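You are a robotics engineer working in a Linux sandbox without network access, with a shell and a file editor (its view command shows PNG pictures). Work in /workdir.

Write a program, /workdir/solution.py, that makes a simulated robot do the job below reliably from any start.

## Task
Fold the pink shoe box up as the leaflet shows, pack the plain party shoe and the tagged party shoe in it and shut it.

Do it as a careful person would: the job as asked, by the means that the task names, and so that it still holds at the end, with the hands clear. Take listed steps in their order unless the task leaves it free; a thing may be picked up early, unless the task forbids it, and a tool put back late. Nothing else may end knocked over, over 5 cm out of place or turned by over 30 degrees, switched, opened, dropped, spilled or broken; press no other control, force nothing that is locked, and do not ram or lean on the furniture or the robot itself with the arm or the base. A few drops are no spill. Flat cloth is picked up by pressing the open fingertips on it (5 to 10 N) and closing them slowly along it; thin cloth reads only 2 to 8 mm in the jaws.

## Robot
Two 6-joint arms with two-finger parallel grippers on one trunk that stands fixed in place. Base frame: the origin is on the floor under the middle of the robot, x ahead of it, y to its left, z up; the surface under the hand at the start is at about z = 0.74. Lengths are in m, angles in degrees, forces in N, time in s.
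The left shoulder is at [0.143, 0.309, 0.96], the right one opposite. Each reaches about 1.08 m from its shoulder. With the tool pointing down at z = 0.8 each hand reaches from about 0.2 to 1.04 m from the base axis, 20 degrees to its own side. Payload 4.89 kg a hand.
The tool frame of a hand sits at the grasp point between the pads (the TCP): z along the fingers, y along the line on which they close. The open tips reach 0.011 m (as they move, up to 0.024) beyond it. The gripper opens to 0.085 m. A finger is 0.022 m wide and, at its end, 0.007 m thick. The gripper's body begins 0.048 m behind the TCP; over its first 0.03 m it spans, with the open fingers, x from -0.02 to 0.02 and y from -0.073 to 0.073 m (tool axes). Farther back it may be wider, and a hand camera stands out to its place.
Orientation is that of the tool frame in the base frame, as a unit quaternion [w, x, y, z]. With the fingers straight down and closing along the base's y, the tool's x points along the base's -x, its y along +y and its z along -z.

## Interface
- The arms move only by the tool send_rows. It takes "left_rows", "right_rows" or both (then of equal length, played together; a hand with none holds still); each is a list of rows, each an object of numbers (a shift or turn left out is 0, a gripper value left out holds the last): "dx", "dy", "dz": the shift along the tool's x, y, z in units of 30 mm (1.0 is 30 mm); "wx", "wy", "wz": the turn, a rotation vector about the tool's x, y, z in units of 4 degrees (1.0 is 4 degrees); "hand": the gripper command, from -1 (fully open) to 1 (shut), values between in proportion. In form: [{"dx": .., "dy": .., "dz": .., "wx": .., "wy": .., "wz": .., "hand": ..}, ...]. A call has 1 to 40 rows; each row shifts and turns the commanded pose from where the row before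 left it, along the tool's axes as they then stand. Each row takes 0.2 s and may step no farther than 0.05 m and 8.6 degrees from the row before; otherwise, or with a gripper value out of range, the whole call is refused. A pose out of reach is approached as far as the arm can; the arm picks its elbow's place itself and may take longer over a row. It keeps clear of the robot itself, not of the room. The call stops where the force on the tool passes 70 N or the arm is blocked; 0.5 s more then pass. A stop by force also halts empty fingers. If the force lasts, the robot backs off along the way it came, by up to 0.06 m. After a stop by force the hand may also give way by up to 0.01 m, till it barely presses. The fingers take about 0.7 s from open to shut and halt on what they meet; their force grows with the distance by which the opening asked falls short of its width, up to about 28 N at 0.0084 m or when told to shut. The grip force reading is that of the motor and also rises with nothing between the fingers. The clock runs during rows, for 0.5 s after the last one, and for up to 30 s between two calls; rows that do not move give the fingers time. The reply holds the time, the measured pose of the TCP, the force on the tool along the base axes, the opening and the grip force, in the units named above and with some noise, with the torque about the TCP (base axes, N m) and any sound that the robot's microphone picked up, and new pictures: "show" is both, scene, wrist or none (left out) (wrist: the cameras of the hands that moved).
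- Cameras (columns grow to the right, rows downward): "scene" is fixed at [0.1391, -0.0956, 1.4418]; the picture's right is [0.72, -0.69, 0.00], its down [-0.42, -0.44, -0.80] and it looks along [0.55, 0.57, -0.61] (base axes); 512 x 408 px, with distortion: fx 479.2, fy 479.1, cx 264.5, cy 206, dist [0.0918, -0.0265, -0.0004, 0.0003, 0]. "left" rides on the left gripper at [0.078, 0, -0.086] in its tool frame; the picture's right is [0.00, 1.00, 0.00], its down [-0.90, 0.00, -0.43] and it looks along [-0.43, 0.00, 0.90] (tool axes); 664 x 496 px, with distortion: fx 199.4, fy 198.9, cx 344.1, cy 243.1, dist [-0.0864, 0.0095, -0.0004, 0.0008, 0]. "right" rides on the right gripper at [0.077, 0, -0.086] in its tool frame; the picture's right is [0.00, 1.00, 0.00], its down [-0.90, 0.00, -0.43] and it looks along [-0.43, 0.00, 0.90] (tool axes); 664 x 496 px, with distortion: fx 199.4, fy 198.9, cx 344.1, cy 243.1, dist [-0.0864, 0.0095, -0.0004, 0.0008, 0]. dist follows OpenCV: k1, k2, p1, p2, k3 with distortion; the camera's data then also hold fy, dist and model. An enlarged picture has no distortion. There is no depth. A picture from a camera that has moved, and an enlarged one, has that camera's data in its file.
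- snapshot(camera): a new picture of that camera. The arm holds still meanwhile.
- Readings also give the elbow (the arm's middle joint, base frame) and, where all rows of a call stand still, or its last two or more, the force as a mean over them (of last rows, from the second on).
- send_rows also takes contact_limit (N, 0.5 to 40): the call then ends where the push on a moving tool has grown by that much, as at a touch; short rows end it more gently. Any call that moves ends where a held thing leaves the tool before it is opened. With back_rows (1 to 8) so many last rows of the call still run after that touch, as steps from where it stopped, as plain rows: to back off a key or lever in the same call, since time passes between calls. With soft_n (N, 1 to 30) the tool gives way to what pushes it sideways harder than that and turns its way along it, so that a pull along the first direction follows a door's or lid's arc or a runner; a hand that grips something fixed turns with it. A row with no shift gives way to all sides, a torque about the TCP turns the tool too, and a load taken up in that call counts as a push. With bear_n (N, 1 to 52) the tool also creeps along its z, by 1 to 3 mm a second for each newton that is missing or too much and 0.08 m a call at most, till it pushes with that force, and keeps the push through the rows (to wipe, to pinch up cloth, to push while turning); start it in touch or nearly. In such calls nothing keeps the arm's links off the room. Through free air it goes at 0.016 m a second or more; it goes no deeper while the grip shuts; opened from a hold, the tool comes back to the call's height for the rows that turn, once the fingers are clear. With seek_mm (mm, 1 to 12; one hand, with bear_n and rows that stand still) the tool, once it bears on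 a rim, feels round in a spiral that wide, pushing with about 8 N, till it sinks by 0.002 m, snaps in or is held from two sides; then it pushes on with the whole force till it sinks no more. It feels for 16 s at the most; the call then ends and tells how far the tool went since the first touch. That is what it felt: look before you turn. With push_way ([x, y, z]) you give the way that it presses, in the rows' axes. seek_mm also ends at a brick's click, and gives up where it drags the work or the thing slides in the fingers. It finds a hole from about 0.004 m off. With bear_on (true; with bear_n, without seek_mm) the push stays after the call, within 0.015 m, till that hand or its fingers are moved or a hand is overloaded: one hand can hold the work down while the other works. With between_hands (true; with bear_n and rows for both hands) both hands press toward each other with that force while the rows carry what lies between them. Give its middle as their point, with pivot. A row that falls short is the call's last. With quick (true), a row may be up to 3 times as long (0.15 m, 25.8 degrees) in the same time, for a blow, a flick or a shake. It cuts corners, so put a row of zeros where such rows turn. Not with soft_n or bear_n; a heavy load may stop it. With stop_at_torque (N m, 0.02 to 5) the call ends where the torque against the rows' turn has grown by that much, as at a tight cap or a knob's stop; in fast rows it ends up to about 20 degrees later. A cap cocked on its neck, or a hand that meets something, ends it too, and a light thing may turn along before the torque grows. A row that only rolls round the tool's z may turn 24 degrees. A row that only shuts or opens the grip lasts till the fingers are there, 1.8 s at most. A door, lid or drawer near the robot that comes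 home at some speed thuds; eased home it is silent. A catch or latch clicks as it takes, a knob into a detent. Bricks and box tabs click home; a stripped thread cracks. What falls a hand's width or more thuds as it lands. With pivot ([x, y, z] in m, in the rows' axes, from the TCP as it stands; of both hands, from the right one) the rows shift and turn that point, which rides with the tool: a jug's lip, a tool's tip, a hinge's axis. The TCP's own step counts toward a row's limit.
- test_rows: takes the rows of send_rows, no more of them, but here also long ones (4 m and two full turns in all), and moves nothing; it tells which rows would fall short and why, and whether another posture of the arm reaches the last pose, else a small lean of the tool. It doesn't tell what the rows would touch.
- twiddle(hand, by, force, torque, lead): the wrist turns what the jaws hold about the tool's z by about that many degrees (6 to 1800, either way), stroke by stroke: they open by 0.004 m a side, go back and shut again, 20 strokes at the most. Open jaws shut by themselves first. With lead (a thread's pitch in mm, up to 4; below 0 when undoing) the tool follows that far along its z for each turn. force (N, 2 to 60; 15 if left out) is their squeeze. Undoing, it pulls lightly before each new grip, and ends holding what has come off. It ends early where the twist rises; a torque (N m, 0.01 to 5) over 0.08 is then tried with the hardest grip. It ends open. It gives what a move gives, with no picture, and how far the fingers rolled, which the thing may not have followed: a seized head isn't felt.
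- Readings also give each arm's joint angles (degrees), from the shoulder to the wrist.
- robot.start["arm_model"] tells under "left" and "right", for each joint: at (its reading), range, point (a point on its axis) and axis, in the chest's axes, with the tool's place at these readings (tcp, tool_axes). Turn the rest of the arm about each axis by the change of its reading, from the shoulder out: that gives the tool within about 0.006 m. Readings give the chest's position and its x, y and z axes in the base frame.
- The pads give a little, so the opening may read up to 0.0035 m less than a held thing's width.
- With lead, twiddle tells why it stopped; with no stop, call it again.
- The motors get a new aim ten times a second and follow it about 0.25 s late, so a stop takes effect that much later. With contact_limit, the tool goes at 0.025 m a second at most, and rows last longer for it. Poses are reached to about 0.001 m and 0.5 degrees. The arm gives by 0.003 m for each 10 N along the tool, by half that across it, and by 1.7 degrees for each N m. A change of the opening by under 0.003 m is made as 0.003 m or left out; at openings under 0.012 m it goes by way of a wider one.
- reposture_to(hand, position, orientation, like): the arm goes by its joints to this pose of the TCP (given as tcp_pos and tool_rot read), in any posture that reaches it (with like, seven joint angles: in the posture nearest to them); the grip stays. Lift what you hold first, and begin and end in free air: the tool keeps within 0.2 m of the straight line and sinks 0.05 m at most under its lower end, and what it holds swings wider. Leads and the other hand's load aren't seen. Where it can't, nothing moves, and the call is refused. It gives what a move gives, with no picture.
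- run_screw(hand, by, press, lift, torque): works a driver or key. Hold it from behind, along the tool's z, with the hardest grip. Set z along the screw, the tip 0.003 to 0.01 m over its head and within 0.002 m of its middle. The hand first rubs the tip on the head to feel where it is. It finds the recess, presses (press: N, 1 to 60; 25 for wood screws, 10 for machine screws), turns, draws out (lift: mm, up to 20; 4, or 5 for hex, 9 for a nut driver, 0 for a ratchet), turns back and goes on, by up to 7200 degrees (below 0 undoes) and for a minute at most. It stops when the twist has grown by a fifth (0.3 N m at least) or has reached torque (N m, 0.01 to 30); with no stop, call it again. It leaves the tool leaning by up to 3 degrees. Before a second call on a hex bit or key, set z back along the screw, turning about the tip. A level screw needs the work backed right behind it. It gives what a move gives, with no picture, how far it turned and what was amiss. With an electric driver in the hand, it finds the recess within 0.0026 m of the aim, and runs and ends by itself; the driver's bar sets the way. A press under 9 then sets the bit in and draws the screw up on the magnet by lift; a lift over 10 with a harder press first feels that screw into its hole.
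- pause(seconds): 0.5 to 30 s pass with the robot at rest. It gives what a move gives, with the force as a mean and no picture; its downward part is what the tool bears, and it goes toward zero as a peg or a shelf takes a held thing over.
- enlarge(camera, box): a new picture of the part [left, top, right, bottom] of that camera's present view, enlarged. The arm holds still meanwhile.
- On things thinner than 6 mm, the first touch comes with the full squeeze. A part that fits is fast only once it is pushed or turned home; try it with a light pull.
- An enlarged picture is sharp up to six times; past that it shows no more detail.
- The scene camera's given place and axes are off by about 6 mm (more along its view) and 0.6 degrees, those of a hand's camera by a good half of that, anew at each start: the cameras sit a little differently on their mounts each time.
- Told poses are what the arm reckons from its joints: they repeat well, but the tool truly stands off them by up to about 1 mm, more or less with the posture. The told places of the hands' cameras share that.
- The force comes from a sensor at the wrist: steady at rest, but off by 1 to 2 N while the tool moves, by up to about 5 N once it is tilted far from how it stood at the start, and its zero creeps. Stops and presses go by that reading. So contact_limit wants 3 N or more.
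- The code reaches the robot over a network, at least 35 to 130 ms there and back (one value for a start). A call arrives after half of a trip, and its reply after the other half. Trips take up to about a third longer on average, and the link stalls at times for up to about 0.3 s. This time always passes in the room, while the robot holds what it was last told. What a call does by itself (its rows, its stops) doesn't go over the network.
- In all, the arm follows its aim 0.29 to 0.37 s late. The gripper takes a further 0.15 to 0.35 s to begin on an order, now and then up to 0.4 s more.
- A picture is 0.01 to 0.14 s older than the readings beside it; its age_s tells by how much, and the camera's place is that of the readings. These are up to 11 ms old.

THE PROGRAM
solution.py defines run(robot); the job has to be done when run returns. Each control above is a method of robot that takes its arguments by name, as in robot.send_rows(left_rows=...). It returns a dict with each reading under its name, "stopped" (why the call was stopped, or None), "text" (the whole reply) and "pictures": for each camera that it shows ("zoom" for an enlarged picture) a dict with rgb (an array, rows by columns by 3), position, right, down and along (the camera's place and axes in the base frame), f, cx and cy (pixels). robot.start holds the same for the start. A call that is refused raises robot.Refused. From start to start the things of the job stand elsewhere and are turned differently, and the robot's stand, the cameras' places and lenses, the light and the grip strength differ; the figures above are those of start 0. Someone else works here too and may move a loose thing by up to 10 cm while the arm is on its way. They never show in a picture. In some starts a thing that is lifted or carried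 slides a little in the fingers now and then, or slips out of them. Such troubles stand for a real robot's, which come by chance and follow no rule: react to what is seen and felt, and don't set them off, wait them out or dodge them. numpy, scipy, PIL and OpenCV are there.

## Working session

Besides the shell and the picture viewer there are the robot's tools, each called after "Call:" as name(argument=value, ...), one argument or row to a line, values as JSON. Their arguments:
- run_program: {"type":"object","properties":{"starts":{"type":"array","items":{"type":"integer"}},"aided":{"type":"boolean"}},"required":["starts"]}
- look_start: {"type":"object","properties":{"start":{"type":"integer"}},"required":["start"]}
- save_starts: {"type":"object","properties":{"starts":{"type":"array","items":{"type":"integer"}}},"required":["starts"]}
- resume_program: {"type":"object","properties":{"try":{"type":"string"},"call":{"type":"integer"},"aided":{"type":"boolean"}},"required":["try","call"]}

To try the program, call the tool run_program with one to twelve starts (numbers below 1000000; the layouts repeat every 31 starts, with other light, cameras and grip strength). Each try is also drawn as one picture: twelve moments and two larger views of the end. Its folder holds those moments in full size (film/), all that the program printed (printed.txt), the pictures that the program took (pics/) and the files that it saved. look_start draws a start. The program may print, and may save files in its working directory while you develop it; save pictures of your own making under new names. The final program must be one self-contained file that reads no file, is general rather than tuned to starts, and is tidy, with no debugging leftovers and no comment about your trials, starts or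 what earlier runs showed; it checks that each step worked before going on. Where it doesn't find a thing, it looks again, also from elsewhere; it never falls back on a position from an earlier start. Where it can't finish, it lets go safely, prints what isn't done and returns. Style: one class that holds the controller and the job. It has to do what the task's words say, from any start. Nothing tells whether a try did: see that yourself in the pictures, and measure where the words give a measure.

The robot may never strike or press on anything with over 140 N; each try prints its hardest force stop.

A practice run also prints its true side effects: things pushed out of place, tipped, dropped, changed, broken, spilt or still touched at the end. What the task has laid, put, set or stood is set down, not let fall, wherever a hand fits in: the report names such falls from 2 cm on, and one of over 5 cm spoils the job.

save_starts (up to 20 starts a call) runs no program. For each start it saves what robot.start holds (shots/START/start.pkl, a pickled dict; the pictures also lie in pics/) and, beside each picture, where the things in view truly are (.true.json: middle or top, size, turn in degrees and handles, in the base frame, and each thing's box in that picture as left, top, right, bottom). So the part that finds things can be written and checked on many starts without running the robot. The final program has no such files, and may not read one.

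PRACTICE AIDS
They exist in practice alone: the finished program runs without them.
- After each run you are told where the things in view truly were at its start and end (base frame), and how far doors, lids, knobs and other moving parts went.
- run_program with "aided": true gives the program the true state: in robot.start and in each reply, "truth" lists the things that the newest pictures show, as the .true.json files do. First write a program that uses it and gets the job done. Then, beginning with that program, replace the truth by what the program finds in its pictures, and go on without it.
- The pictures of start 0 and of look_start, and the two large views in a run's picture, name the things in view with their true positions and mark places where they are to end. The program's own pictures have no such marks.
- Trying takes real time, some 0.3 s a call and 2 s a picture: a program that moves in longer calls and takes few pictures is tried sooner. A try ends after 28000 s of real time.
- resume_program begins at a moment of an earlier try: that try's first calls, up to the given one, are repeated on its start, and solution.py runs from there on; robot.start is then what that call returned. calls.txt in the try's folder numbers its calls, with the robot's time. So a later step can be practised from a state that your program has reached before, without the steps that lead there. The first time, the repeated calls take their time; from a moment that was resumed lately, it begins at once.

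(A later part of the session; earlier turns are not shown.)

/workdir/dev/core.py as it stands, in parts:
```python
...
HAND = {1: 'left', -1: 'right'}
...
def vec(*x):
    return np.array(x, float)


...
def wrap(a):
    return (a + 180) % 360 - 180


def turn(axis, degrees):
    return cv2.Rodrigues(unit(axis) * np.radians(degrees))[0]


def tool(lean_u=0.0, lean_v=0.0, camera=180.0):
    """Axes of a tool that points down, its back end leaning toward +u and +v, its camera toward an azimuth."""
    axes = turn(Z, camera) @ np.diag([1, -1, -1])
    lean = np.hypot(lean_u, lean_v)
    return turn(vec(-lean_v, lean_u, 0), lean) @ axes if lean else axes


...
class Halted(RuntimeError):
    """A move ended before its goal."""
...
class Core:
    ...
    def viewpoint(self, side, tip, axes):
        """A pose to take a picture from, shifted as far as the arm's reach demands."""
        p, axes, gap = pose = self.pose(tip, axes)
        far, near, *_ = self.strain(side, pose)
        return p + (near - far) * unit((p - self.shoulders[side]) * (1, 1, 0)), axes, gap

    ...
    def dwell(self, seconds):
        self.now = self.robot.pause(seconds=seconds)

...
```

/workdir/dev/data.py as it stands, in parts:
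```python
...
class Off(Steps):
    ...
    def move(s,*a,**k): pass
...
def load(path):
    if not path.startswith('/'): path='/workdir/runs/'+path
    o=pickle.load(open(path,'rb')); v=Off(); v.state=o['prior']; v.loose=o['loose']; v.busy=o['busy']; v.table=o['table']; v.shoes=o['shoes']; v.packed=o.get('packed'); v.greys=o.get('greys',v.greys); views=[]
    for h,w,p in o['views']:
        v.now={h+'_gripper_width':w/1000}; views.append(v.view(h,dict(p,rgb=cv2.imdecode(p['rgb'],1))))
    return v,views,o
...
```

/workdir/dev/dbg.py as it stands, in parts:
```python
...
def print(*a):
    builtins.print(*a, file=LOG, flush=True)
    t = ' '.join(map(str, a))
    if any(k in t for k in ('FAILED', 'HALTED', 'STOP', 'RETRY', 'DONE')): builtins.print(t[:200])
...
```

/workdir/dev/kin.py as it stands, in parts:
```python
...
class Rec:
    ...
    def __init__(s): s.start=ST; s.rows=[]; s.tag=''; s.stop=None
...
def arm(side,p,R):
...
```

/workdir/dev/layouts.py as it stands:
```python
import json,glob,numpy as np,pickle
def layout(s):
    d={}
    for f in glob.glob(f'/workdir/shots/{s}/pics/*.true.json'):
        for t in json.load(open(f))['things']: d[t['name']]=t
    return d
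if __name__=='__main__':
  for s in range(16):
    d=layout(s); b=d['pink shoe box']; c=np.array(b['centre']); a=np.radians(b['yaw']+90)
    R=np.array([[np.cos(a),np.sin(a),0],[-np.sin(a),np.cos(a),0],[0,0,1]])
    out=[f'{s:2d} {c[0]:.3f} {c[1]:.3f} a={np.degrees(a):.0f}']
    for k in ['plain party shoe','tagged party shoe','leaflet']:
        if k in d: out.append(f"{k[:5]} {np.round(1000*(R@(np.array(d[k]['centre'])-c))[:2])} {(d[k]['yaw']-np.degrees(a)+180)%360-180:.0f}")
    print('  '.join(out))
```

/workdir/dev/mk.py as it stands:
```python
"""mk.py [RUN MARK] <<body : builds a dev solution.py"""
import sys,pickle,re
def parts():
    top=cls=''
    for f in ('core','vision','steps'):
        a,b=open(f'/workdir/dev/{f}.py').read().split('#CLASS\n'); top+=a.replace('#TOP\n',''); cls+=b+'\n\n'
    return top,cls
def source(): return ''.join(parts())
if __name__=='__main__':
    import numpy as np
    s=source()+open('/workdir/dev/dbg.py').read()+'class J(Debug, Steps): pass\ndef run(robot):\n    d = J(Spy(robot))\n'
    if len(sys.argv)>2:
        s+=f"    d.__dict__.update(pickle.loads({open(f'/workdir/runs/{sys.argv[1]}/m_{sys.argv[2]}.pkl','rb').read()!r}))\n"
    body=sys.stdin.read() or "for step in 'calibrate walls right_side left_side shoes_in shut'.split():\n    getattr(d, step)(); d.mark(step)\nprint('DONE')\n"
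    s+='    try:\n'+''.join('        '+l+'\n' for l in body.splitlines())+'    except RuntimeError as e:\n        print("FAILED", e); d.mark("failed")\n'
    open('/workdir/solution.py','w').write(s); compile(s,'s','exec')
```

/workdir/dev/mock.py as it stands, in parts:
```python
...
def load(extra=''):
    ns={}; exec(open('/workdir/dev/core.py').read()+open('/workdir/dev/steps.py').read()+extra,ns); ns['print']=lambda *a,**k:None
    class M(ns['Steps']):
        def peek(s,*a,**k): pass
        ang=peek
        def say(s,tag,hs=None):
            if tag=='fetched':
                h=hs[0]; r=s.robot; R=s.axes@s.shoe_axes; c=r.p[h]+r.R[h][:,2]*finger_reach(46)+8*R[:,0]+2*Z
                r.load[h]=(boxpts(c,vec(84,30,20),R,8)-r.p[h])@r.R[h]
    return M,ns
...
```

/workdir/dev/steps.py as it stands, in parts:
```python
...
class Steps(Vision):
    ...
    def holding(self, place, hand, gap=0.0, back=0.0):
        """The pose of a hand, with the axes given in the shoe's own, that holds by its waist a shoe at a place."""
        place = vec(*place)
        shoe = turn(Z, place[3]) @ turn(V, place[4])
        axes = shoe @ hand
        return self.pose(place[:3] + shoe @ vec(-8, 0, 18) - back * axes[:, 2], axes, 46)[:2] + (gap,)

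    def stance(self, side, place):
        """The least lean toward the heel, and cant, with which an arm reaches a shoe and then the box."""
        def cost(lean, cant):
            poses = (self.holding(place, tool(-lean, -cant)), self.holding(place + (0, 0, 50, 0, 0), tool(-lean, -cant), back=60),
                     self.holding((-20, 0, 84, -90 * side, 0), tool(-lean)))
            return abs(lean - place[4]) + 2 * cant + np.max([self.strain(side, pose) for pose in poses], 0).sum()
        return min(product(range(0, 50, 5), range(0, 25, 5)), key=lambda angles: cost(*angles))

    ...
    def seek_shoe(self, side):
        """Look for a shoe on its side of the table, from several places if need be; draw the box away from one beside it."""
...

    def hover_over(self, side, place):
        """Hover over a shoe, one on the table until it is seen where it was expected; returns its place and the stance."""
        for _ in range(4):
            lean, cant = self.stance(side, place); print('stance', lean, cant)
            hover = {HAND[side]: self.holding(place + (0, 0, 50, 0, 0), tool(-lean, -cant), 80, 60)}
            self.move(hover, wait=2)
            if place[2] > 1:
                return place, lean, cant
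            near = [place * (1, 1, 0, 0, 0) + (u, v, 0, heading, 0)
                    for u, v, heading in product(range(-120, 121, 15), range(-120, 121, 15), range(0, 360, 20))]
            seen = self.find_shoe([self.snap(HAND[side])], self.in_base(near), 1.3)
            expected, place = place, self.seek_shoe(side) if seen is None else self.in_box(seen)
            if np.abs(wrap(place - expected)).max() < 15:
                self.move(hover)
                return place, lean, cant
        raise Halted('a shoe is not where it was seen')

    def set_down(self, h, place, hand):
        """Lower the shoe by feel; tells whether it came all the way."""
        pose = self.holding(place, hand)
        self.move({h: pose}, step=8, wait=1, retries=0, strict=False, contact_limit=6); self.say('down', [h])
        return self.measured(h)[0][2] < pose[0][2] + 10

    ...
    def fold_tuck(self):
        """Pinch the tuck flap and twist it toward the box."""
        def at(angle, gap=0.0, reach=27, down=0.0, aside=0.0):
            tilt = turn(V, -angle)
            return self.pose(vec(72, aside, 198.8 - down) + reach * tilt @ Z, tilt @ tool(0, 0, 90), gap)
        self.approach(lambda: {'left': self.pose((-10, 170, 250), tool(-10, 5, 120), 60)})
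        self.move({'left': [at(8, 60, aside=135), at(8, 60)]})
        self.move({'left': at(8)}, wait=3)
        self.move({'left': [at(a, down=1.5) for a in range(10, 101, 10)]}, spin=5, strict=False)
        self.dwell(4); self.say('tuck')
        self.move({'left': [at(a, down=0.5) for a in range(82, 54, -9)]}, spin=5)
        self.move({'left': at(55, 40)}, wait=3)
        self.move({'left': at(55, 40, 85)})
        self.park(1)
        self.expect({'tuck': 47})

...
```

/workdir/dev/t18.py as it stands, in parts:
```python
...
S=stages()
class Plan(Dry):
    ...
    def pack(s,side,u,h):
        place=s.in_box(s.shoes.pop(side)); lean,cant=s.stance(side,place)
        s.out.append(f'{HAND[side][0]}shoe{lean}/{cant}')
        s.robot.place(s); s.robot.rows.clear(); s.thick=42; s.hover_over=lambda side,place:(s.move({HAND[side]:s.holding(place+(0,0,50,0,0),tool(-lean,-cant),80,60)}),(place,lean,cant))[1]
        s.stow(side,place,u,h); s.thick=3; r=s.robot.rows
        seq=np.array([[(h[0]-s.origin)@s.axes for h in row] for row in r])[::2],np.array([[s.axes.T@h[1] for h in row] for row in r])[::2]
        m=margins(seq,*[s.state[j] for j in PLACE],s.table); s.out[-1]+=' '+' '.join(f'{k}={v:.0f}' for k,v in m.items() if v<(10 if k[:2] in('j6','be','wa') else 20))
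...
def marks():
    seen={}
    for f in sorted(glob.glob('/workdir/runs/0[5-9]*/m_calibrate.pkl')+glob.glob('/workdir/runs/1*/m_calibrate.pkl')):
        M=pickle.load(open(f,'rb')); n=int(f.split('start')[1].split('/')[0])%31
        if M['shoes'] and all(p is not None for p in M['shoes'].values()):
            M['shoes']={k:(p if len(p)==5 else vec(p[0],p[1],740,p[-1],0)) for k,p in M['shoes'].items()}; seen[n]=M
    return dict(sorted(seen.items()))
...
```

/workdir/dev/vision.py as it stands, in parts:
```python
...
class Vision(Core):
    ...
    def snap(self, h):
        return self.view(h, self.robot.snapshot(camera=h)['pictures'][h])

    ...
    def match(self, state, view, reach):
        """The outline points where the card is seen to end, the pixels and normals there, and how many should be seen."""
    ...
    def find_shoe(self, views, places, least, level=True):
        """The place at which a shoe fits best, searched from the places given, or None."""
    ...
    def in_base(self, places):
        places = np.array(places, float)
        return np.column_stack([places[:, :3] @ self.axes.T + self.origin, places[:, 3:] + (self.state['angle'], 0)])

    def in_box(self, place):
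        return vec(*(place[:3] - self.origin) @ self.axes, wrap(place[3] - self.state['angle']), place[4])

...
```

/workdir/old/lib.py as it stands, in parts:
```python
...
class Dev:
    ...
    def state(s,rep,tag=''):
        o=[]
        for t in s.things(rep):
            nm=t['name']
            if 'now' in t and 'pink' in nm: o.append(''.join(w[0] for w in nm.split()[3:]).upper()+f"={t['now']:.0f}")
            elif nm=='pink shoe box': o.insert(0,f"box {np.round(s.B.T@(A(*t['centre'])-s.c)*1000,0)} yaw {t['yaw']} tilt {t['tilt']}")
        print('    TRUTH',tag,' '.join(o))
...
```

Call:
run_program(
  starts=[63,39,72,71,42,37],
  aided=true,
)

```text
start 63: the program ran to its end; ended at 746 s after 333 calls; force stops 0; side effects: none; picture: runs/079_start63/film.png
truly, at the start (base frame, m): pink shoe box middle [0.676, -0.088, 0.741], turned -108.0 degrees; plain party shoe middle [1.01, -0.06, 0.76], turned -57.0 degrees; pink shoe box inside top [0.68, -0.089, 0.743], turned -108.0 degrees; tagged party shoe middle [0.654, -0.376, 0.76], turned -24.0 degrees; pink shoe box right inner wall middle [0.61, -0.286, 0.741], turned to 0.0 degrees (shut 90.0, open 0.0); pink shoe box right wall top middle [0.621, -0.254, 0.741], turned to 0.0 degrees (shut 90.0, open 0.0); pink shoe box right outer wall middle [0.632, -0.221, 0.741], turned to 0.0 degrees (shut 90.0, open 0.0); pink shoe box right back ear middle [0.727, -0.248, 0.741], turned to 0.0 degrees (shut 90.0, open 0.0); pink shoe box left front ear middle [0.625, 0.073, 0.741], turned to -0.0 degrees (shut 90.0, open 0.0); pink shoe box right front ear middle [0.539, -0.185, 0.741], turned to -0.0 degrees (shut 90.0, open 0.0); steel shank middle [0.557, -0.595, 0.779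], turned 135.0 degrees; pink shoe box front wall middle [0.581, -0.056, 0.741], turned to 0.0 degrees (shut 90.0, open 0.0); pink shoe box left wall top middle [0.732, 0.078, 0.741], turned to 0.0 degrees (shut 90.0, open 0.0); pink shoe box left outer wall middle [0.72, 0.045, 0.741], turned to 0.0 degrees (shut 90.0, open 0.0); pink shoe box left inner wall middle [0.742, 0.111, 0.741], turned to 0.0 degrees (shut 90.0, open 0.0); pink shoe box right lid wing middle [0.829, -0.266, 0.741], turned to 0.0 degrees (shut 90.0, open 0.0)
truly, at the end (base frame, m): pink shoe box right wall top middle [0.601, -0.178, 0.805], turned to 85.6 degrees (shut 90.0, open 0.0); pink shoe box left wall top middle [0.685, 0.015, 0.805], turned to 87.6 degrees (shut 90.0, open 0.0); pink shoe box right lid wing middle [0.603, -0.171, 0.778], turned to 88.3 degrees (shut 90.0, open 0.0); pink shoe box left lid wing middle [0.681, 0.008, 0.779], turned to 87.9 degrees (shut 90.0, open 0.0); pink shoe box right outer wall middle [0.6, -0.182, 0.773], turned to 89.6 degrees (shut 90.0, open 0.0); pink shoe box right inner wall middle [0.602, -0.175, 0.774], turned to 94.4 degrees (shut 90.0, open 0.0); pink shoe box left outer wall middle [0.686, 0.018, 0.773], turned to 89.6 degrees (shut 90.0, open 0.0); pink shoe box left inner wall middle [0.683, 0.012, 0.774], turned to 92.8 degrees (shut 90.0, open 0.0); pink shoe box lid middle [0.643, -0.082, 0.802], turned to 90.8 degrees (shut 90.0, open 0.0); pink shoe box front wall middle [0.579, -0.054, 0.773], turned to 89.2 degrees (shut 90.0, open 0.0); pink shoe box tuck flap middle [0.582, -0.056, 0.772], turned to 88.8 degrees (shut 90.0, open 0.0); pink shoe box back wall middle [0.706, -0.109, 0.773], turned to 91.2 degrees (shut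 90.0, open 0.0); steel shank middle [0.557, -0.595, 0.779], turned 135.0 degrees
truly, parts that move: pink shoe box right inner wall turns from 90 (shut) to 0 (open) degrees: 0 at the start, 0 to 124 on the way, 94.4 at the end; pink shoe box right wall top turns from 90 (shut) to 0 (open) degrees: 0 at the start, 0 to 89.9 on the way, 85.6 at the end; pink shoe box right outer wall turns from 90 (shut) to 0 (open) degrees: 0 at the start, -0.1 to 90.5 on the way, 89.6 at the end; pink shoe box right back ear turns from 90 (shut) to 0 (open) degrees: 0 at the start, -57.7 to 154.7 on the way, 89.6 at the end; pink shoe box left front ear turns from 90 (shut) to 0 (open) degrees: -0 at the start, -49.6 to 160.2 on the way, 89.6 at the end; pink shoe box right front ear turns from 90 (shut) to 0 (open) degrees: -0 at the start, -49.6 to 156.7 on the way, 89.6 at the end; pink shoe box front wall turns from 90 (shut) to 0 (open) degrees: 0 at the start, 0 to 152.3 on the way, 89.2 at the end; pink shoe box left wall top turns from 90 (shut) to 0 (open) degrees: 0 at the start, -0.8 to 92.3 on the way, 87.6 at the end
[216] HALTED |l [235 274 124] F[ 0 -0 -1] w80.3 ## left hand out of reach, approached as far as the arm can: row 8 (row 8: joint 3 at its end (1 is at the shoulder); short by 0.003 m and 4.0 degrees)
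[226] HALTED |l [235 276 123] F[ 0 -0 -2] w80.6 ## left hand out of reach, approached as far as the arm can: row 8 (row 8: joint 3 at its end (1 is at the shoulder); short by 0.004 m and 8.0 degrees)
[244] down |l [-4 7 23] F[1 2 1] w40.0 STOP in row 10 (left hand): the force on the tool changed by as much as was asked; the commanded pose now lies on the row's line, as far along as the tool got
DONE

start 39: the program ran to its end; ended at 716 s after 313 calls; force stops 0; side effects: none; picture: runs/079_start39/film.png
truly, at the start (base frame, m): pink shoe box middle [0.699, -0.057, 0.741], turned -118.0 degrees; plain party shoe middle [0.975, 0.04, 0.76], turned -65.0 degrees; pink shoe box inside top [0.703, -0.059, 0.743], turned -118.0 degrees; tagged party shoe middle [0.603, -0.38, 0.76], turned -39.0 degrees; pink shoe box left front ear middle [0.676, 0.11, 0.741], turned to -0.0 degrees (shut 90.0, open 0.0); pink shoe box front wall middle [0.611, -0.01, 0.741], turned to 0.0 degrees (shut 90.0, open 0.0); pink shoe box left outer wall middle [0.766, 0.066, 0.741], turned to 0.0 degrees (shut 90.0, open 0.0); pink shoe box left wall top middle [0.782, 0.097, 0.741], turned to 0.0 degrees (shut 90.0, open 0.0); pink shoe box left inner wall middle [0.798, 0.127, 0.741], turned to 0.0 degrees (shut 90.0, open 0.0); steel shank middle [0.557, -0.595, 0.779], turned 135.0 degrees; leather sole middle [0.473, -0.623, 0.782], turned 135.0 degrees; pink shoe box right inner wall middle [0.6, -0.241, 0.741], turned to 0.0 degrees (shut 90.0, open 0.0); pink shoe box left back ear middle [0.851, 0.015, 0.741], turned to 0.0 degrees (shut 90.0, open 0.0); sole rest middle [0.491, -0.605, 0.77], turned 135.0 degrees; pink shoe box right wall top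 middle [0.616, -0.211, 0.741], turned to 0.0 degrees (shut 90.0, open 0.0); pink shoe box right front ear middle [0.547, -0.13, 0.741], turned to -0.0 degrees (shut 90.0, open 0.0)
truly, at the end (base frame, m): pink shoe box right wall top middle [0.629, -0.16, 0.805], turned to 86.2 degrees (shut 90.0, open 0.0); pink shoe box left wall top middle [0.707, 0.035, 0.805], turned to 86.8 degrees (shut 90.0, open 0.0); pink shoe box right lid wing middle [0.631, -0.153, 0.78], turned to 88.9 degrees (shut 90.0, open 0.0); pink shoe box left lid wing middle [0.703, 0.029, 0.78], turned to 87.9 degrees (shut 90.0, open 0.0); pink shoe box right outer wall middle [0.628, -0.163, 0.773], turned to 89.6 degrees (shut 90.0, open 0.0); pink shoe box right inner wall middle [0.631, -0.157, 0.774], turned to 93.3 degrees (shut 90.0, open 0.0); pink shoe box left outer wall middle [0.709, 0.038, 0.773], turned to 89.6 degrees (shut 90.0, open 0.0); pink shoe box left inner wall middle [0.706, 0.032, 0.774], turned to 93.6 degrees (shut 90.0, open 0.0); pink shoe box lid middle [0.669, -0.063, 0.804], turned to 89.5 degrees (shut 90.0, open 0.0); pink shoe box tuck flap middle [0.607, -0.038, 0.775], turned to 90.2 degrees (shut 90.0, open 0.0); pink shoe box front wall middle [0.604, -0.037, 0.773], turned to 89.1 degrees (shut 90.0, open 0.0); pink shoe box back wall middle [0.732, -0.088, 0.773], turned to 91.2 degrees (shut 90.0, open 0.0)
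truly, parts that move: pink shoe box left front ear turns from 90 (shut) to 0 (open) degrees: -0 at the start, -48.9 to 159.1 on the way, 89.6 at the end; pink shoe box front wall turns from 90 (shut) to 0 (open) degrees: 0 at the start, 0 to 152.1 on the way, 89.1 at the end; pink shoe box left outer wall turns from 90 (shut) to 0 (open) degrees: 0 at the start, 0 to 90.5 on the way, 89.6 at the end; pink shoe box left wall top turns from 90 (shut) to 0 (open) degrees: 0 at the start, -0.8 to 91.4 on the way, 86.8 at the end; pink shoe box left inner wall turns from 90 (shut) to 0 (open) degrees: 0 at the start, 0 to 132.6 on the way, 93.6 at the end; pink shoe box right inner wall turns from 90 (shut) to 0 (open) degrees: 0 at the start, -0.1 to 124.7 on the way, 93.3 at the end; pink shoe box left back ear turns from 90 (shut) to 0 (open) degrees: 0 at the start, -63.6 to 157.6 on the way, 89.6 at the end; pink shoe box right wall top turns from 90 (shut) to 0 (open) degrees: 0 at the start, -0.2 to 89.8 on the way, 86.2 at the end
[224] down |l [-5 9 23] F[ 1 -0 0] w42.9 STOP in row 10 (left hand): the force on the tool changed by as much as was asked; the commanded pose now lies on the row's line, as far along as the tool got
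DONE

start 72: the program ran to its end; ended at 727 s after 312 calls; force stops 0; side effects: none; picture: runs/079_start72/film.png
truly, at the start (base frame, m): pink shoe box middle [0.659, -0.012, 0.741], turned -126.0 degrees; plain party shoe middle [0.974, 0.12, 0.76], turned -64.0 degrees; pink shoe box inside top [0.663, -0.014, 0.743], turned -126.0 degrees; tagged party shoe middle [0.6, -0.288, 0.76], turned -12.0 degrees; pink shoe box left front ear middle [0.657, 0.157, 0.741], turned to -0.0 degrees (shut 90.0, open 0.0); pink shoe box front wall middle [0.578, 0.047, 0.741], turned to 0.0 degrees (shut 90.0, open 0.0); pink shoe box right inner wall middle [0.538, -0.182, 0.741], turned to 0.0 degrees (shut 90.0, open 0.0); pink shoe box right back ear middle [0.661, -0.18, 0.741], turned to 0.0 degrees (shut 90.0, open 0.0); pink shoe box right wall top middle [0.558, -0.154, 0.741], turned to 0.0 degrees (shut 90.0, open 0.0); pink shoe box right outer wall middle [0.578, -0.126, 0.741], turned to 0.0 degrees (shut 90.0, open 0.0); pink shoe box left outer wall middle [0.741, 0.102, 0.741], turned to 0.0 degrees (shut 90.0, open 0.0); pink shoe box right lid wing middle [0.753, -0.227, 0.741], turned to 0.0 degrees (shut 90.0, open 0.0); pink shoe box left wall top middle [0.761, 0.131, 0.741], turned to 0.0 degrees (shut 90.0, open 0.0); pink shoe box left inner wall middle [0.781, 0.159, 0.741], turned to 0.0 degrees (shut 90.0, open 0.0); pink shoe box right front ear middle [0.499, -0.065, 0.741], turned to -0.0 degrees (shut 90.0, open 0.0); steel shank middle [0.557, -0.524, 0.779], turned 135.0 degrees
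truly, at the end (base frame, m): pink shoe box right wall top middle [0.592, -0.12, 0.805], turned to 85.2 degrees (shut 90.0, open 0.0); pink shoe box left wall top middle [0.672, 0.075, 0.805], turned to 86.1 degrees (shut 90.0, open 0.0); pink shoe box right lid wing middle [0.594, -0.112, 0.779], turned to 88.9 degrees (shut 90.0, open 0.0); pink shoe box left lid wing middle [0.668, 0.069, 0.779], turned to 87.9 degrees (shut 90.0, open 0.0); pink shoe box right outer wall middle [0.591, -0.123, 0.773], turned to 89.6 degrees (shut 90.0, open 0.0); pink shoe box right inner wall middle [0.594, -0.116, 0.774], turned to 94.2 degrees (shut 90.0, open 0.0); pink shoe box left front ear middle [0.636, 0.089, 0.772], turned to 89.6 degrees (shut 90.0, open 0.0); pink shoe box left outer wall middle [0.673, 0.078, 0.773], turned to 89.6 degrees (shut 90.0, open 0.0); pink shoe box left inner wall middle [0.67, 0.072, 0.774], turned to 94.3 degrees (shut 90.0, open 0.0); pink shoe box lid middle [0.632, -0.023, 0.803], turned to 90.2 degrees (shut 90.0, open 0.0); pink shoe box tuck flap middle [0.57, 0.003, 0.773], turned to 89.4 degrees (shut 90.0, open 0.0); pink shoe box front wall middle [0.568, 0.004, 0.773], turned to 89.1 degrees (shut 90.0, open 0.0); pink shoe box back wall middle [0.695, -0.048, 0.773], turned to 91.2 degrees (shut 90.0, open 0.0); steel shank middle [0.557, -0.524, 0.779], turned 135.0 degrees
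truly, parts that move: pink shoe box left front ear turns from 90 (shut) to 0 (open) degrees: -0 at the start, -49.6 to 161.7 on the way, 89.6 at the end; pink shoe box front wall turns from 90 (shut) to 0 (open) degrees: 0 at the start, 0 to 152.3 on the way, 89.1 at the end; pink shoe box right inner wall turns from 90 (shut) to 0 (open) degrees: 0 at the start, 0 to 125.2 on the way, 94.2 at the end; pink shoe box right back ear turns from 90 (shut) to 0 (open) degrees: 0 at the start, -61.3 to 155.1 on the way, 89.6 at the end; pink shoe box right wall top turns from 90 (shut) to 0 (open) degrees: 0 at the start, 0 to 89.1 on the way, 85.2 at the end; pink shoe box right outer wall turns from 90 (shut) to 0 (open) degrees: 0 at the start, -0.1 to 90.4 on the way, 89.6 at the end; pink shoe box left outer wall turns from 90 (shut) to 0 (open) degrees: 0 at the start, 0 to 90.5 on the way, 89.6 at the end; pink shoe box right lid wing turns from 90 (shut) to 0 (open) degrees: 0 at the start, -0.7 to 95.7 on the way, 88.9 at the end
DONE

start 71: the program ran to its end; ended at 746 s after 335 calls; force stops 0; side effects: none; picture: runs/079_start71/film.png
truly, at the start (base frame, m): pink shoe box middle [0.675, -0.139, 0.742], turned -149.0 degrees; plain party shoe middle [0.974, -0.115, 0.76], turned -48.0 degrees; pink shoe box inside top [0.677, -0.143, 0.743], turned -149.0 degrees; tagged party shoe middle [0.6, -0.448, 0.76], turned -38.0 degrees; pink shoe box right lid wing middle [0.676, -0.374, 0.742], turned to 0.0 degrees (shut 90.0, open 0.0); pink shoe box right back ear middle [0.61, -0.295, 0.742], turned to 0.0 degrees (shut 90.0, open 0.0); pink shoe box left front ear middle [0.74, 0.016, 0.742], turned to -0.0 degrees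 (shut 90.0, open 0.0); pink shoe box front wall middle [0.623, -0.054, 0.742], turned to 0.0 degrees (shut 90.0, open 0.0); pink shoe box right inner wall middle [0.496, -0.248, 0.742], turned to 0.0 degrees (shut 90.0, open 0.0); pink shoe box right wall top middle [0.525, -0.23, 0.742], turned to 0.0 degrees (shut 90.0, open 0.0); steel shank middle [0.557, -0.666, 0.779], turned 135.0 degrees; pink shoe box right outer wall middle [0.555, -0.212, 0.742], turned to 0.0 degrees (shut 90.0, open 0.0); leather sole middle [0.474, -0.693, 0.782], turned 135.0 degrees; pink shoe box left outer wall middle [0.794, -0.067, 0.742], turned to -0.0 degrees (shut 90.0, open 0.0); sole rest middle [0.491, -0.675, 0.77], turned 135.0 degrees; pink shoe box left wall top middle [0.824, -0.049, 0.742], turned to -0.0 degrees (shut 90.0, open 0.0)
truly, at the end (base frame, m): pink shoe box right wall top middle [0.631, -0.213, 0.805], turned to 87.9 degrees (shut 90.0, open 0.0); pink shoe box left wall top middle [0.711, -0.019, 0.805], turned to 87.6 degrees (shut 90.0, open 0.0); pink shoe box right lid wing middle [0.633, -0.206, 0.779], turned to 88.2 degrees (shut 90.0, open 0.0); pink shoe box left lid wing middle [0.707, -0.025, 0.779], turned to 87.9 degrees (shut 90.0, open 0.0); pink shoe box right outer wall middle [0.63, -0.217, 0.773], turned to 89.6 degrees (shut 90.0, open 0.0); pink shoe box right inner wall middle [0.632, -0.21, 0.774], turned to 92.2 degrees (shut 90.0, open 0.0); pink shoe box left outer wall middle [0.713, -0.016, 0.773], turned to 89.6 degrees (shut 90.0, open 0.0); pink shoe box left inner wall middle [0.71, -0.022, 0.774], turned to 92.8 degrees (shut 90.0, open 0.0); pink shoe box lid middle [0.671, -0.116, 0.803], turned to 90.2 degrees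 (shut 90.0, open 0.0); pink shoe box tuck flap middle [0.61, -0.091, 0.773], turned to 89.4 degrees (shut 90.0, open 0.0); pink shoe box front wall middle [0.607, -0.09, 0.773], turned to 89.1 degrees (shut 90.0, open 0.0); pink shoe box back wall middle [0.734, -0.142, 0.773], turned to 91.2 degrees (shut 90.0, open 0.0)
truly, parts that move: pink shoe box right lid wing turns from 90 (shut) to 0 (open) degrees: 0 at the start, -0.6 to 94.6 on the way, 88.2 at the end; pink shoe box right back ear turns from 90 (shut) to 0 (open) degrees: 0 at the start, -64.2 to 152.1 on the way, 89.6 at the end; pink shoe box left front ear turns from 90 (shut) to 0 (open) degrees: -0 at the start, -48.5 to 159.7 on the way, 89.6 at the end; pink shoe box front wall turns from 90 (shut) to 0 (open) degrees: 0 at the start, 0 to 152 on the way, 89.1 at the end; pink shoe box right inner wall turns from 90 (shut) to 0 (open) degrees: 0 at the start, 0 to 125.6 on the way, 92.2 at the end; pink shoe box right wall top turns from 90 (shut) to 0 (open) degrees: 0 at the start, 0 to 92 on the way, 87.9 at the end; pink shoe box right outer wall turns from 90 (shut) to 0 (open) degrees: 0 at the start, 0 to 90.9 on the way, 89.6 at the end; pink shoe box left outer wall turns from 90 (shut) to 0 (open) degrees: -0 at the start, -0.1 to 90.5 on the way, 89.6 at the end
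DONE

start 42: the program ran to its end; ended at 733 s after 316 calls; force stops 0; side effects: none; picture: runs/079_start42/film.png
truly, at the start (base frame, m): pink shoe box middle [0.534, -0.047, 0.741], turned -116.0 degrees; plain party shoe middle [0.893, 0.076, 0.76], turned -81.0 degrees; pink shoe box inside top [0.538, -0.049, 0.743], turned -116.0 degrees; tagged party shoe middle [0.428, -0.311, 0.76], turned -46.0 degrees; pink shoe box left front ear middle [0.505, 0.119, 0.741], turned to -0.0 degrees (shut 90.0, open 0.0); pink shoe box left inner wall middle [0.627, 0.141, 0.741], turned to 0.0 degrees (shut 90.0, open 0.0); pink shoe box left wall top middle [0.612, 0.11, 0.741], turned to 0.0 degrees (shut 90.0, open 0.0); pink shoe box left outer wall middle [0.596, 0.079, 0.741], turned to 0.0 degrees (shut 90.0, open 0.0); pink shoe box front wall middle [0.444, -0.003, 0.741], turned to 0.0 degrees (shut 90.0, open 0.0); pink shoe box left back ear middle [0.683, 0.031, 0.741], turned to 0.0 degrees (shut 90.0, open 0.0); steel shank middle [0.451, -0.56, 0.779], turned 135.0 degrees; leaflet middle [0.897, -0.359, 0.873], turned -137.0 degrees; pink shoe box right lid wing middle [0.662, -0.244, 0.741], turned to 0.0 degrees (shut 90.0, open 0.0); pink shoe box right back ear middle [0.563, -0.213, 0.741], turned to 0.0 degrees (shut 90.0, open 0.0); pink shoe box back wall middle [0.625, -0.091, 0.741], turned to -0.0 degrees (shut 90.0, open 0.0); leather sole middle [0.367, -0.587, 0.782], turned 135.0 degrees
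truly, at the end (base frame, m): pink shoe box middle [0.613, -0.029, 0.741], turned -115.0 degrees; pink shoe box right wall top middle [0.568, -0.124, 0.805], turned to 85.7 degrees (shut 90.0, open 0.0); pink shoe box left wall top middle [0.658, 0.066, 0.805], turned to 87.9 degrees (shut 90.0, open 0.0); pink shoe box right lid wing middle [0.57, -0.117, 0.779], turned to 87.9 degrees (shut 90.0, open 0.0); pink shoe box left lid wing middle [0.654, 0.06, 0.779], turned to 87.9 degrees (shut 90.0, open 0.0); pink shoe box right outer wall middle [0.567, -0.127, 0.773], turned to 89.6 degrees (shut 90.0, open 0.0); pink shoe box left front ear middle [0.623, 0.082, 0.772], turned to 89.6 degrees (shut 90.0, open 0.0); pink shoe box right inner wall middle [0.569, -0.121, 0.774], turned to 94.7 degrees (shut 90.0, open 0.0); pink shoe box left outer wall middle [0.659, 0.069, 0.773], turned to 89.6 degrees (shut 90.0, open 0.0); pink shoe box left inner wall middle [0.656, 0.063, 0.774], turned to 92.5 degrees (shut 90.0, open 0.0); pink shoe box lid middle [0.613, -0.029, 0.803], turned to 90.1 degrees (shut 90.0, open 0.0); pink shoe box tuck flap middle [0.553, -0.001, 0.773], turned to 89.5 degrees (shut 90.0, open 0.0); pink shoe box front wall middle [0.55, 0.0, 0.773], turned to 89.2 degrees (shut 90.0, open 0.0); pink shoe box back wall middle [0.675, -0.058, 0.773], turned to 91.2 degrees (shut 90.0, open 0.0); leaflet middle [0.897, -0.359, 0.873], turned -137.0 degrees
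truly, parts that move: pink shoe box left front ear turns from 90 (shut) to 0 (open) degrees: -0 at the start, -52.3 to 160.5 on the way, 89.6 at the end; pink shoe box left inner wall turns from 90 (shut) to 0 (open) degrees: 0 at the start, 0 to 131.1 on the way, 92.5 at the end; pink shoe box left wall top turns from 90 (shut) to 0 (open) degrees: 0 at the start, -0.7 to 92.6 on the way, 87.9 at the end; pink shoe box left outer wall turns from 90 (shut) to 0 (open) degrees: 0 at the start, 0 to 90.6 on the way, 89.6 at the end; pink shoe box front wall turns from 90 (shut) to 0 (open) degrees: 0 at the start, 0 to 153.1 on the way, 89.2 at the end; pink shoe box left back ear turns from 90 (shut) to 0 (open) degrees: 0 at the start, -69.5 to 155.4 on the way, 89.6 at the end; pink shoe box right lid wing turns from 90 (shut) to 0 (open) degrees: 0 at the start, -0.3 to 94.3 on the way, 87.9 at the end; pink shoe box right back ear turns from 90 (shut) to 0 (open) degrees: 0 at the start, -69.5 to 157.1 on the way, 89.6 at the end
[227] down |l [-2 8 24] F[ 0 -0 2] w44.9 STOP in row 10 (left hand): the force on the tool changed by as much as was asked; the commanded pose now lies on the row's line, as far along as the tool got
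[279] |l [ 45 -0 195] F[ 1 3 -1] w2.9 STOP in row 25 (left hand): the arm was blocked (forearm on something outside); the commanded pose is now the measured one
DONE

start 37: the program ran to its end; ended at 707 s after 305 calls; force stops 0; side effects: none; picture: runs/079_start37/film.png
truly, at the start (base frame, m): pink shoe box middle [0.691, 0.047, 0.741], turned -148.0 degrees; plain party shoe middle [0.957, 0.215, 0.76], turned -67.0 degrees; pink shoe box inside top [0.694, 0.044, 0.743], turned -148.0 degrees; tagged party shoe middle [0.635, -0.254, 0.76], turned -26.0 degrees; pink shoe box front wall middle [0.639, 0.132, 0.741], turned to 0.0 degrees (shut 90.0, open 0.0); pink shoe box right front ear middle [0.523, 0.06, 0.741], turned to -0.0 degrees (shut 90.0, open 0.0); pink shoe box right lid wing middle [0.695, -0.188, 0.741], turned to 0.0 degrees (shut 90.0, open 0.0); pink shoe box right back ear middle [0.628, -0.109, 0.741], turned to 0.0 degrees (shut 90.0, open 0.0); pink shoe box left front ear middle [0.755, 0.203, 0.741], turned to -0.0 degrees (shut 90.0, open 0.0); pink shoe box right outer wall middle [0.572, -0.027, 0.741], turned to 0.0 degrees (shut 90.0, open 0.0); pink shoe box right wall top middle [0.543, -0.045, 0.741], turned to 0.0 degrees (shut 90.0, open 0.0); pink shoe box lid middle [0.797, -0.122, 0.741], turned to -0.0 degrees (shut 90.0, open 0.0); pink shoe box tuck flap middle [0.847, -0.203, 0.741], turned to -0.0 degrees (shut 90.0, open 0.0); pink shoe box right inner wall middle [0.514, -0.063, 0.741], turned to 0.0 degrees (shut 90.0, open 0.0); steel shank middle [0.557, -0.454, 0.779], turned 135.0 degrees; pink shoe box back wall middle [0.744, -0.039, 0.741], turned to -0.0 degrees (shut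 90.0, open 0.0)
truly, at the end (base frame, m): pink shoe box right wall top middle [0.574, -0.126, 0.805], turned to 85.8 degrees (shut 90.0, open 0.0); pink shoe box left wall top middle [0.662, 0.064, 0.805], turned to 88.1 degrees (shut 90.0, open 0.0); pink shoe box right lid wing middle [0.576, -0.119, 0.78], turned to 88.9 degrees (shut 90.0, open 0.0); pink shoe box left lid wing middle [0.658, 0.058, 0.78], turned to 87.9 degrees (shut 90.0, open 0.0); pink shoe box right outer wall middle [0.572, -0.129, 0.773], turned to 89.6 degrees (shut 90.0, open 0.0); pink shoe box right inner wall middle [0.575, -0.123, 0.774], turned to 93.6 degrees (shut 90.0, open 0.0); pink shoe box left outer wall middle [0.664, 0.067, 0.773], turned to 89.6 degrees (shut 90.0, open 0.0); pink shoe box left inner wall middle [0.661, 0.061, 0.774], turned to 92.3 degrees (shut 90.0, open 0.0); pink shoe box lid middle [0.618, -0.031, 0.804], turned to 89.5 degrees (shut 90.0, open 0.0); pink shoe box tuck flap middle [0.558, -0.003, 0.775], turned to 90.1 degrees (shut 90.0, open 0.0); pink shoe box front wall middle [0.555, -0.002, 0.773], turned to 89.2 degrees (shut 90.0, open 0.0); pink shoe box back wall middle [0.68, -0.06, 0.773], turned to 91.2 degrees (shut 90.0, open 0.0); steel shank middle [0.557, -0.454, 0.779], turned 135.0 degrees; leather sole middle [0.473, -0.481, 0.782], turned 135.0 degrees; sole rest middle [0.491, -0.463, 0.77], turned 135.0 degrees
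truly, parts that move: pink shoe box front wall turns from 90 (shut) to 0 (open) degrees: 0 at the start, 0 to 154 on the way, 89.2 at the end; pink shoe box right front ear turns from 90 (shut) to 0 (open) degrees: -0 at the start, -55.6 to 157.4 on the way, 89.6 at the end; pink shoe box right lid wing turns from 90 (shut) to 0 (open) degrees: 0 at the start, 0 to 95.3 on the way, 88.9 at the end; pink shoe box right back ear turns from 90 (shut) to 0 (open) degrees: 0 at the start, -62.3 to 154 on the way, 89.6 at the end; pink shoe box left front ear turns from 90 (shut) to 0 (open) degrees: -0 at the start, -55.6 to 158.1 on the way, 89.6 at the end; pink shoe box right outer wall turns from 90 (shut) to 0 (open) degrees: 0 at the start, -0.1 to 90.4 on the way, 89.6 at the end; pink shoe box right wall top turns from 90 (shut) to 0 (open) degrees: 0 at the start, 0 to 89.5 on the way, 85.8 at the end; pink shoe box lid turns from 90 (shut) to 0 (open) degrees: -0 at the start, -4.7 to 89.5 on the way, 89.5 at the end
[127] pressed 2 |r [ 35 -101 11] F[ 2 -2 8] w9.7 STOP in row 5 (right hand): the held thing left the tool; the commanded pose is now the measured one
[268] |l [ 45 -0 194] F[-3 2 -1] w2.8 STOP in row 26 (left hand): the arm was blocked (forearm on something outside); the commanded pose is now the measured one
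DONE
```

```bash
cd /workdir/dev; grep -h -E " T=" ../runs/073_start62/log.txt ../runs/079_start{42,37,72}/log.txt | cut -c1-110 | grep -v LW; sed -n '/=== left_side/,/fetched/p' ../runs/079_start63/log.txt | cut -c1-130 | grep -v " look "; python3 - <<'EOF'
from t18 import *
for k,g in dict(front=(630,35,-30),pinch=(630,35,-30),back=(630,10,-45),right=(640,0,-46),left=(590,-20,-22),plain0=(620,0,-42),plain30=(620,0,-42),spread=(620,0,-42),tag0=(620,0,-42),shut=(597,-22,-23)).items():
    P,R=S[k]; B=turn(Z,g[2]); out=k
    for i,side in enumerate(HAND):
        pts,rad,m=arm(side,P[:,i]@B.T+vec(g[0],g[1],740),B@R[:,i]); z=pts[:,10:25,2].min(1)-740; j=z.argmin(); out+=f' {HAND[side]} lowest {z[j]:.0f} at {P[j,i].round()}'
    print(out)
EOF
```

```text
[24] look 639/738 min0.82 d[24.5 0.3] ERR[-0.2 -0.2] 0.2 T=44(45)
[286] look 647/702 min0.89 d[21.8 0.1] ERR[0.2 0.7] 0.2 T=48(48)
[275] look 676/759 min0.84 d[23. 0.8] ERR[ 1.6 -0.4] -0.7 T=49(48)
[282] look 633/691 min0.89 d[23.8 0.2] ERR[-0.7 -1.2] -0.1 T=46(46)
=== left_side [198] t=490
[200] shoe 0.70 [545.2 278.2 0. 151.1 0. ]
[200] shoe 0.57 [ 114.7 -450.3 0. -54.5 0. ]
arrange (620, 0, -42) [619.7 -66.6 -21.5] -19.9 -> [628.7 -66.6 -41.8] -3.7
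arrange (620, 0, -42) [628.  -66.9 -42. ] -3.8 -> [634.  -60.9 -42. ] -3.3
[213] shoe 1.92 [280.5 262.7 0. -15.6 0. ] ERRplain[0.7 1. 0. ] -2 t0
stance 45 0
[215] shoe 1.60 [252.2 271.1 0. 162.4 0. ] ERRplain[-28.8 2.3 0. ] 176 t0
stance 0 0
[216] HALTED |l [235 274 124] F[ 0 -0 -1] w80.3 ## left hand out of reach, approached as far as the arm can: row 8 (row 8: joint 3
[218] |l [233 274 148] F[ 0 0 -2] w80.3 ## left hand out of reach, approached as far as the arm can: row 2 (row 2: joint 3 at its 
[221] shoe 0.04 [-58.7 11.3 2.6 85.2 0. ]
   S  plain[279. 262.  20.] h-14 t0 z[0.74, 0.78] tagge[ 271. -138.   20.] h18 t0 z[0.74, 0.78]
[223] shoe 1.91 [280.2 263.7 0. -15.6 0. ] ERRplain[0.4 1.5 0. ] -2 t0
stance 45 0
[225] shoe 1.64 [253.8 269.9 0. 164.8 0. ] ERRplain[-26.7 1.2 0. ] 179 t0
stance 0 0
[226] HALTED |l [235 276 123] F[ 0 -0 -2] w80.6 ## left hand out of reach, approached as far as the arm can: row 8 (row 8: joint 3
[228] |l [234 276 148] F[ 1 -0 -2] w80.6 ## left hand out of reach, approached as far as the arm can: row 2 (row 2: joint 3 at its
[231] shoe 0.01 [-56.7 21.1 2.6 82.8 0. ]
   S  plain[279. 262.  20.] h-14 t0 z[0.74, 0.78] tagge[ 272. -138.   20.] h18 t0 z[0.74, 0.78]
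[233] shoe 1.92 [280. 263.8 0. -15.5 0. ] ERRplain[0.4 1.5 0. ] -2 t0
stance 45 0
[235] shoe 1.65 [279.9 263.8 0. -16.8 0. ] ERRplain[0.2 1.4 0. ] -3 t0
[239] fetched |l [273 264 20] F[1 0 0] w40.3 err[ 1 -2 3]
front left lowest 169 at [-141.   30.   26.] right lowest 203 at [ 50. -52.  31.]
pinch left lowest 295 at [-71.  35.  56.] right lowest 518 at [   9. -170.  298.]
back left lowest 227 at [-20. 209.  32.] right lowest 153 at [286. -76.  55.]
right left lowest 267 at [-4. 46. 34.] right lowest 163 at [   9. -218.   32.]
left left lowest 178 at [ 22. 105.  45.] right lowest 250 at [ -4. -46.  34.]
plain0 left lowest 282 at [ 32. 255.  40.] right lowest 523 at [   9. -170.  298.]
plain30 left lowest 212 at [ 17. 255.  43.] right lowest 523 at [   9. -170.  298.]
spread left lowest 282 at [-28.  -0.  42.] right lowest 523 at [   9. -170.  298.]
tag0 left lowest 490 at [-44. 170. 297.] right lowest 282 at [  32. -255.   40.]
shut left lowest 48 at [ 22.  -0. 188.] right lowest 101 at [-30. -97.  95.]
```

```bash
cd /workdir/dev; python3 - <<'EOF'
s=open('steps.py').read()
old=s[s.index('    def hover_over('):s.index('    def set_down(')]
new='''    def hover_over(self, side, place):
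        """Hover over a shoe, one on the table until it is seen where it was expected; returns its place and the stance."""
        for _ in range(4):
            lean, cant = self.stance(side, place); print('stance', lean, cant)
            self.move({HAND[side]: [self.holding(place + (0, 0, 50, 0, 0), tool(-lean, -cant), 80, back) for back in (130, 60)]}, wait=2)
            if place[2] > 1:
                return place, lean, cant
            seen = self.find_shoe([self.snap(HAND[side])], self.in_base([place]), 1.3)
            if seen is not None and np.abs(wrap(self.in_box(seen) - place)).max() < 15:
                return self.in_box(seen), lean, cant
            place = self.seek_shoe(side)
        raise Halted('a shoe is not where it was seen')

'''
s=s.replace(old,new)
s=s.replace("""for a in range(10, 101, 10)]}, spin=5, strict=False)
        self.dwell(4)""","""for a in range(16, 89, 9)]}, spin=5, strict=False)
        self.dwell(12)""").replace("for a in range(82, 54, -9)]}, spin=5)","for a in range(79, 54, -8)]}, spin=5)")
open('steps.py','w').write(s)
s=open('t18.py').read()
s=s.replace("s.hover_over=lambda side,place:(s.move({HAND[side]:s.holding(place+(0,0,50,0,0),tool(-lean,-cant),80,60)}),(place,lean,cant))[1]","s.hover_over=lambda side,place:(s.move({HAND[side]:[s.viewpoint(side,(130,side*270,275),tool(-25))]+[s.holding(place+(0,0,50,0,0),tool(-lean,-cant),80,b) for b in (130,60)]}),(place,lean,cant))[1]")
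open('t18.py','w').write(s)
EOF
python3 t18.py | awk -F'|' '{print substr($1,1,2) "|" $5 "|" $6}' | tr '\n' ' '; cat > t24.py <<'EOF'
from data import *
import re
res=[]
for log in sorted(glob.glob('../runs/0[67]*/log.txt')):
    L=open(log).read().split('\n'); run=log.split('/')[2]
    for i,l in enumerate(L[:-1]):
        m=re.match(r'\[(\d+)\] shoe (\S+) .*ERR.* t0$',l)
        if m and int(m.group(1))!=17 and ' 0. ' in l and '2.6' not in l.split('ERR')[0]:
            v,views,o=load(f'{run}/s_{int(m.group(1)):03d}.pkl'); p=o['place']
            if len(p)==4: p=vec(p[0],p[1],740,p[-1],0)
            if len(views)>1: continue
            v.find_shoe(views,p[None],0); a=v.score
            v.find_shoe(views,np.array([p+k*np.r_[turn(Z,p[3])@U,0,0]+(0,0,0,180,0) for k in (-30,0,30)]),0)
            res.append((round(a-v.score,2),round(a,2),run,m.group(1),'hover' if L[i-1].startswith('stance') or 'fetched' in L[i+1] else 'seek'))
print(len(res)); print(*sorted(r for r in res if r[-1]=='seek')[:6],sep='\n'); print(*sorted(r for r in res if r[-1]=='hover')[:6],sep='\n'); print(sorted(r[1] for r in res)[:8])
EOF
python3 t24.py
```

```text
0 | lshoe0/0 | rshoe20/0  1 | lshoe45/0 farL=-6| rshoe0/0  2 | lshoe35/10 wall=10| rshoe0/0  3 | lshoe0/0 | rshoe0/0  4 | lshoe15/0 | rshoe0/0  5 | lshoe40/0 | rshoe0/0  6 | lshoe15/0 | rshoe0/0  7 | lshoe40/0 | rshoe0/0  8 | lshoe25/5 wall=3| rshoe0/0  9 | lshoe45/0 farL=19| rshoe0/0  10| lshoe15/5 | rshoe0/0  11| lshoe0/5 | rshoe0/0  12| lshoe45/0 | rshoe0/0  13| lshoe40/0 | rshoe0/0  14| lshoe30/0 | rshoe0/0  15| lshoe25/0 | rshoe0/0  122
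(np.float32(0.09), np.float32(1.43), '064_start8', '224', 'seek')
(np.float32(0.13), np.float32(0.89), '063_start7', '201', 'seek')
(np.float32(0.13), np.float32(0.91), '063_start7', '193', 'seek')
(np.float32(0.14), np.float32(0.92), '063_start7', '197', 'seek')
(np.float32(0.33), np.float32(1.68), '064_start15', '228', 'seek')
(np.float32(0.49), np.float32(1.54), '064_start15', '274', 'seek')
(np.float32(0.01), np.float32(1.65), '079_start63', '235', 'hover')
(np.float32(0.07), np.float32(1.64), '079_start63', '225', 'hover')
(np.float32(0.08), np.float32(1.68), '079_start71', '224', 'hover')
(np.float32(0.09), np.float32(1.6), '079_start63', '215', 'hover')
(np.float32(0.11), np.float32(1.66), '065_start9', '229', 'hover')
(np.float32(0.12), np.float32(1.55), '064_start36', '193', 'hover')
[np.float32(0.89), np.float32(0.91), np.float32(0.92), np.float32(1.43), np.float32(1.54), np.float32(1.54), np.float32(1.55), np.float32(1.57)]
```

```bash
cd /workdir/dev; sed -i 's/product(range(0, 50, 5), range(0, 25, 5))/product(range(0, 56, 5), range(0, 25, 5))/' steps.py; python3 - <<'EOF'
from t18 import *
M=marks()[1]; r=Rec(); d=Plan.__new__(Plan); d.thick=3; Steps.__init__(d,r); d.state.update(x=634,y=-61,angle=-42); d.table=M['table']
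place=d.in_box(M['shoes'][1]); print(place,d.stance(1,place))
for lean in (35,45,50,55):
    out=[]
    for p in (d.viewpoint(1,(130,270,275),tool(-25)),d.holding(place+(0,0,50,0,0),tool(-lean),80,130),d.holding(place+(0,0,50,0,0),tool(-lean),80,60),d.holding(place,tool(-lean)),d.holding(place+(0,0,12,0,0),tool(-lean))):
        out.append(round(arm(1,p[0][None],p[1][None])[2]['far']))
    print(lean,out)
EOF
python3 t18.py | awk -F'|' '{print substr($1,1,2) "|" $5}' | tr '\n' ' '
```

```text
[278.5 253.6   0.  -21.2   0. ] (50, 0)
35 [54, 21, -1, -24, -23]
45 [54, 60, 28, -6, -5]
50 [54, 75, 38, -1, 0]
55 [54, 86, 45, 1, 2]
0 | lshoe0/0  1 | lshoe50/0 farL=-1 2 | lshoe35/10 wall=10 3 | lshoe0/0  4 | lshoe15/0  5 | lshoe40/0  6 | lshoe15/0  7 | lshoe40/0  8 | lshoe25/5 wall=3 9 | lshoe50/0  10| lshoe15/5  11| lshoe0/5  12| lshoe45/0  13| lshoe40/0  14| lshoe30/0  15| lshoe25/0  
```

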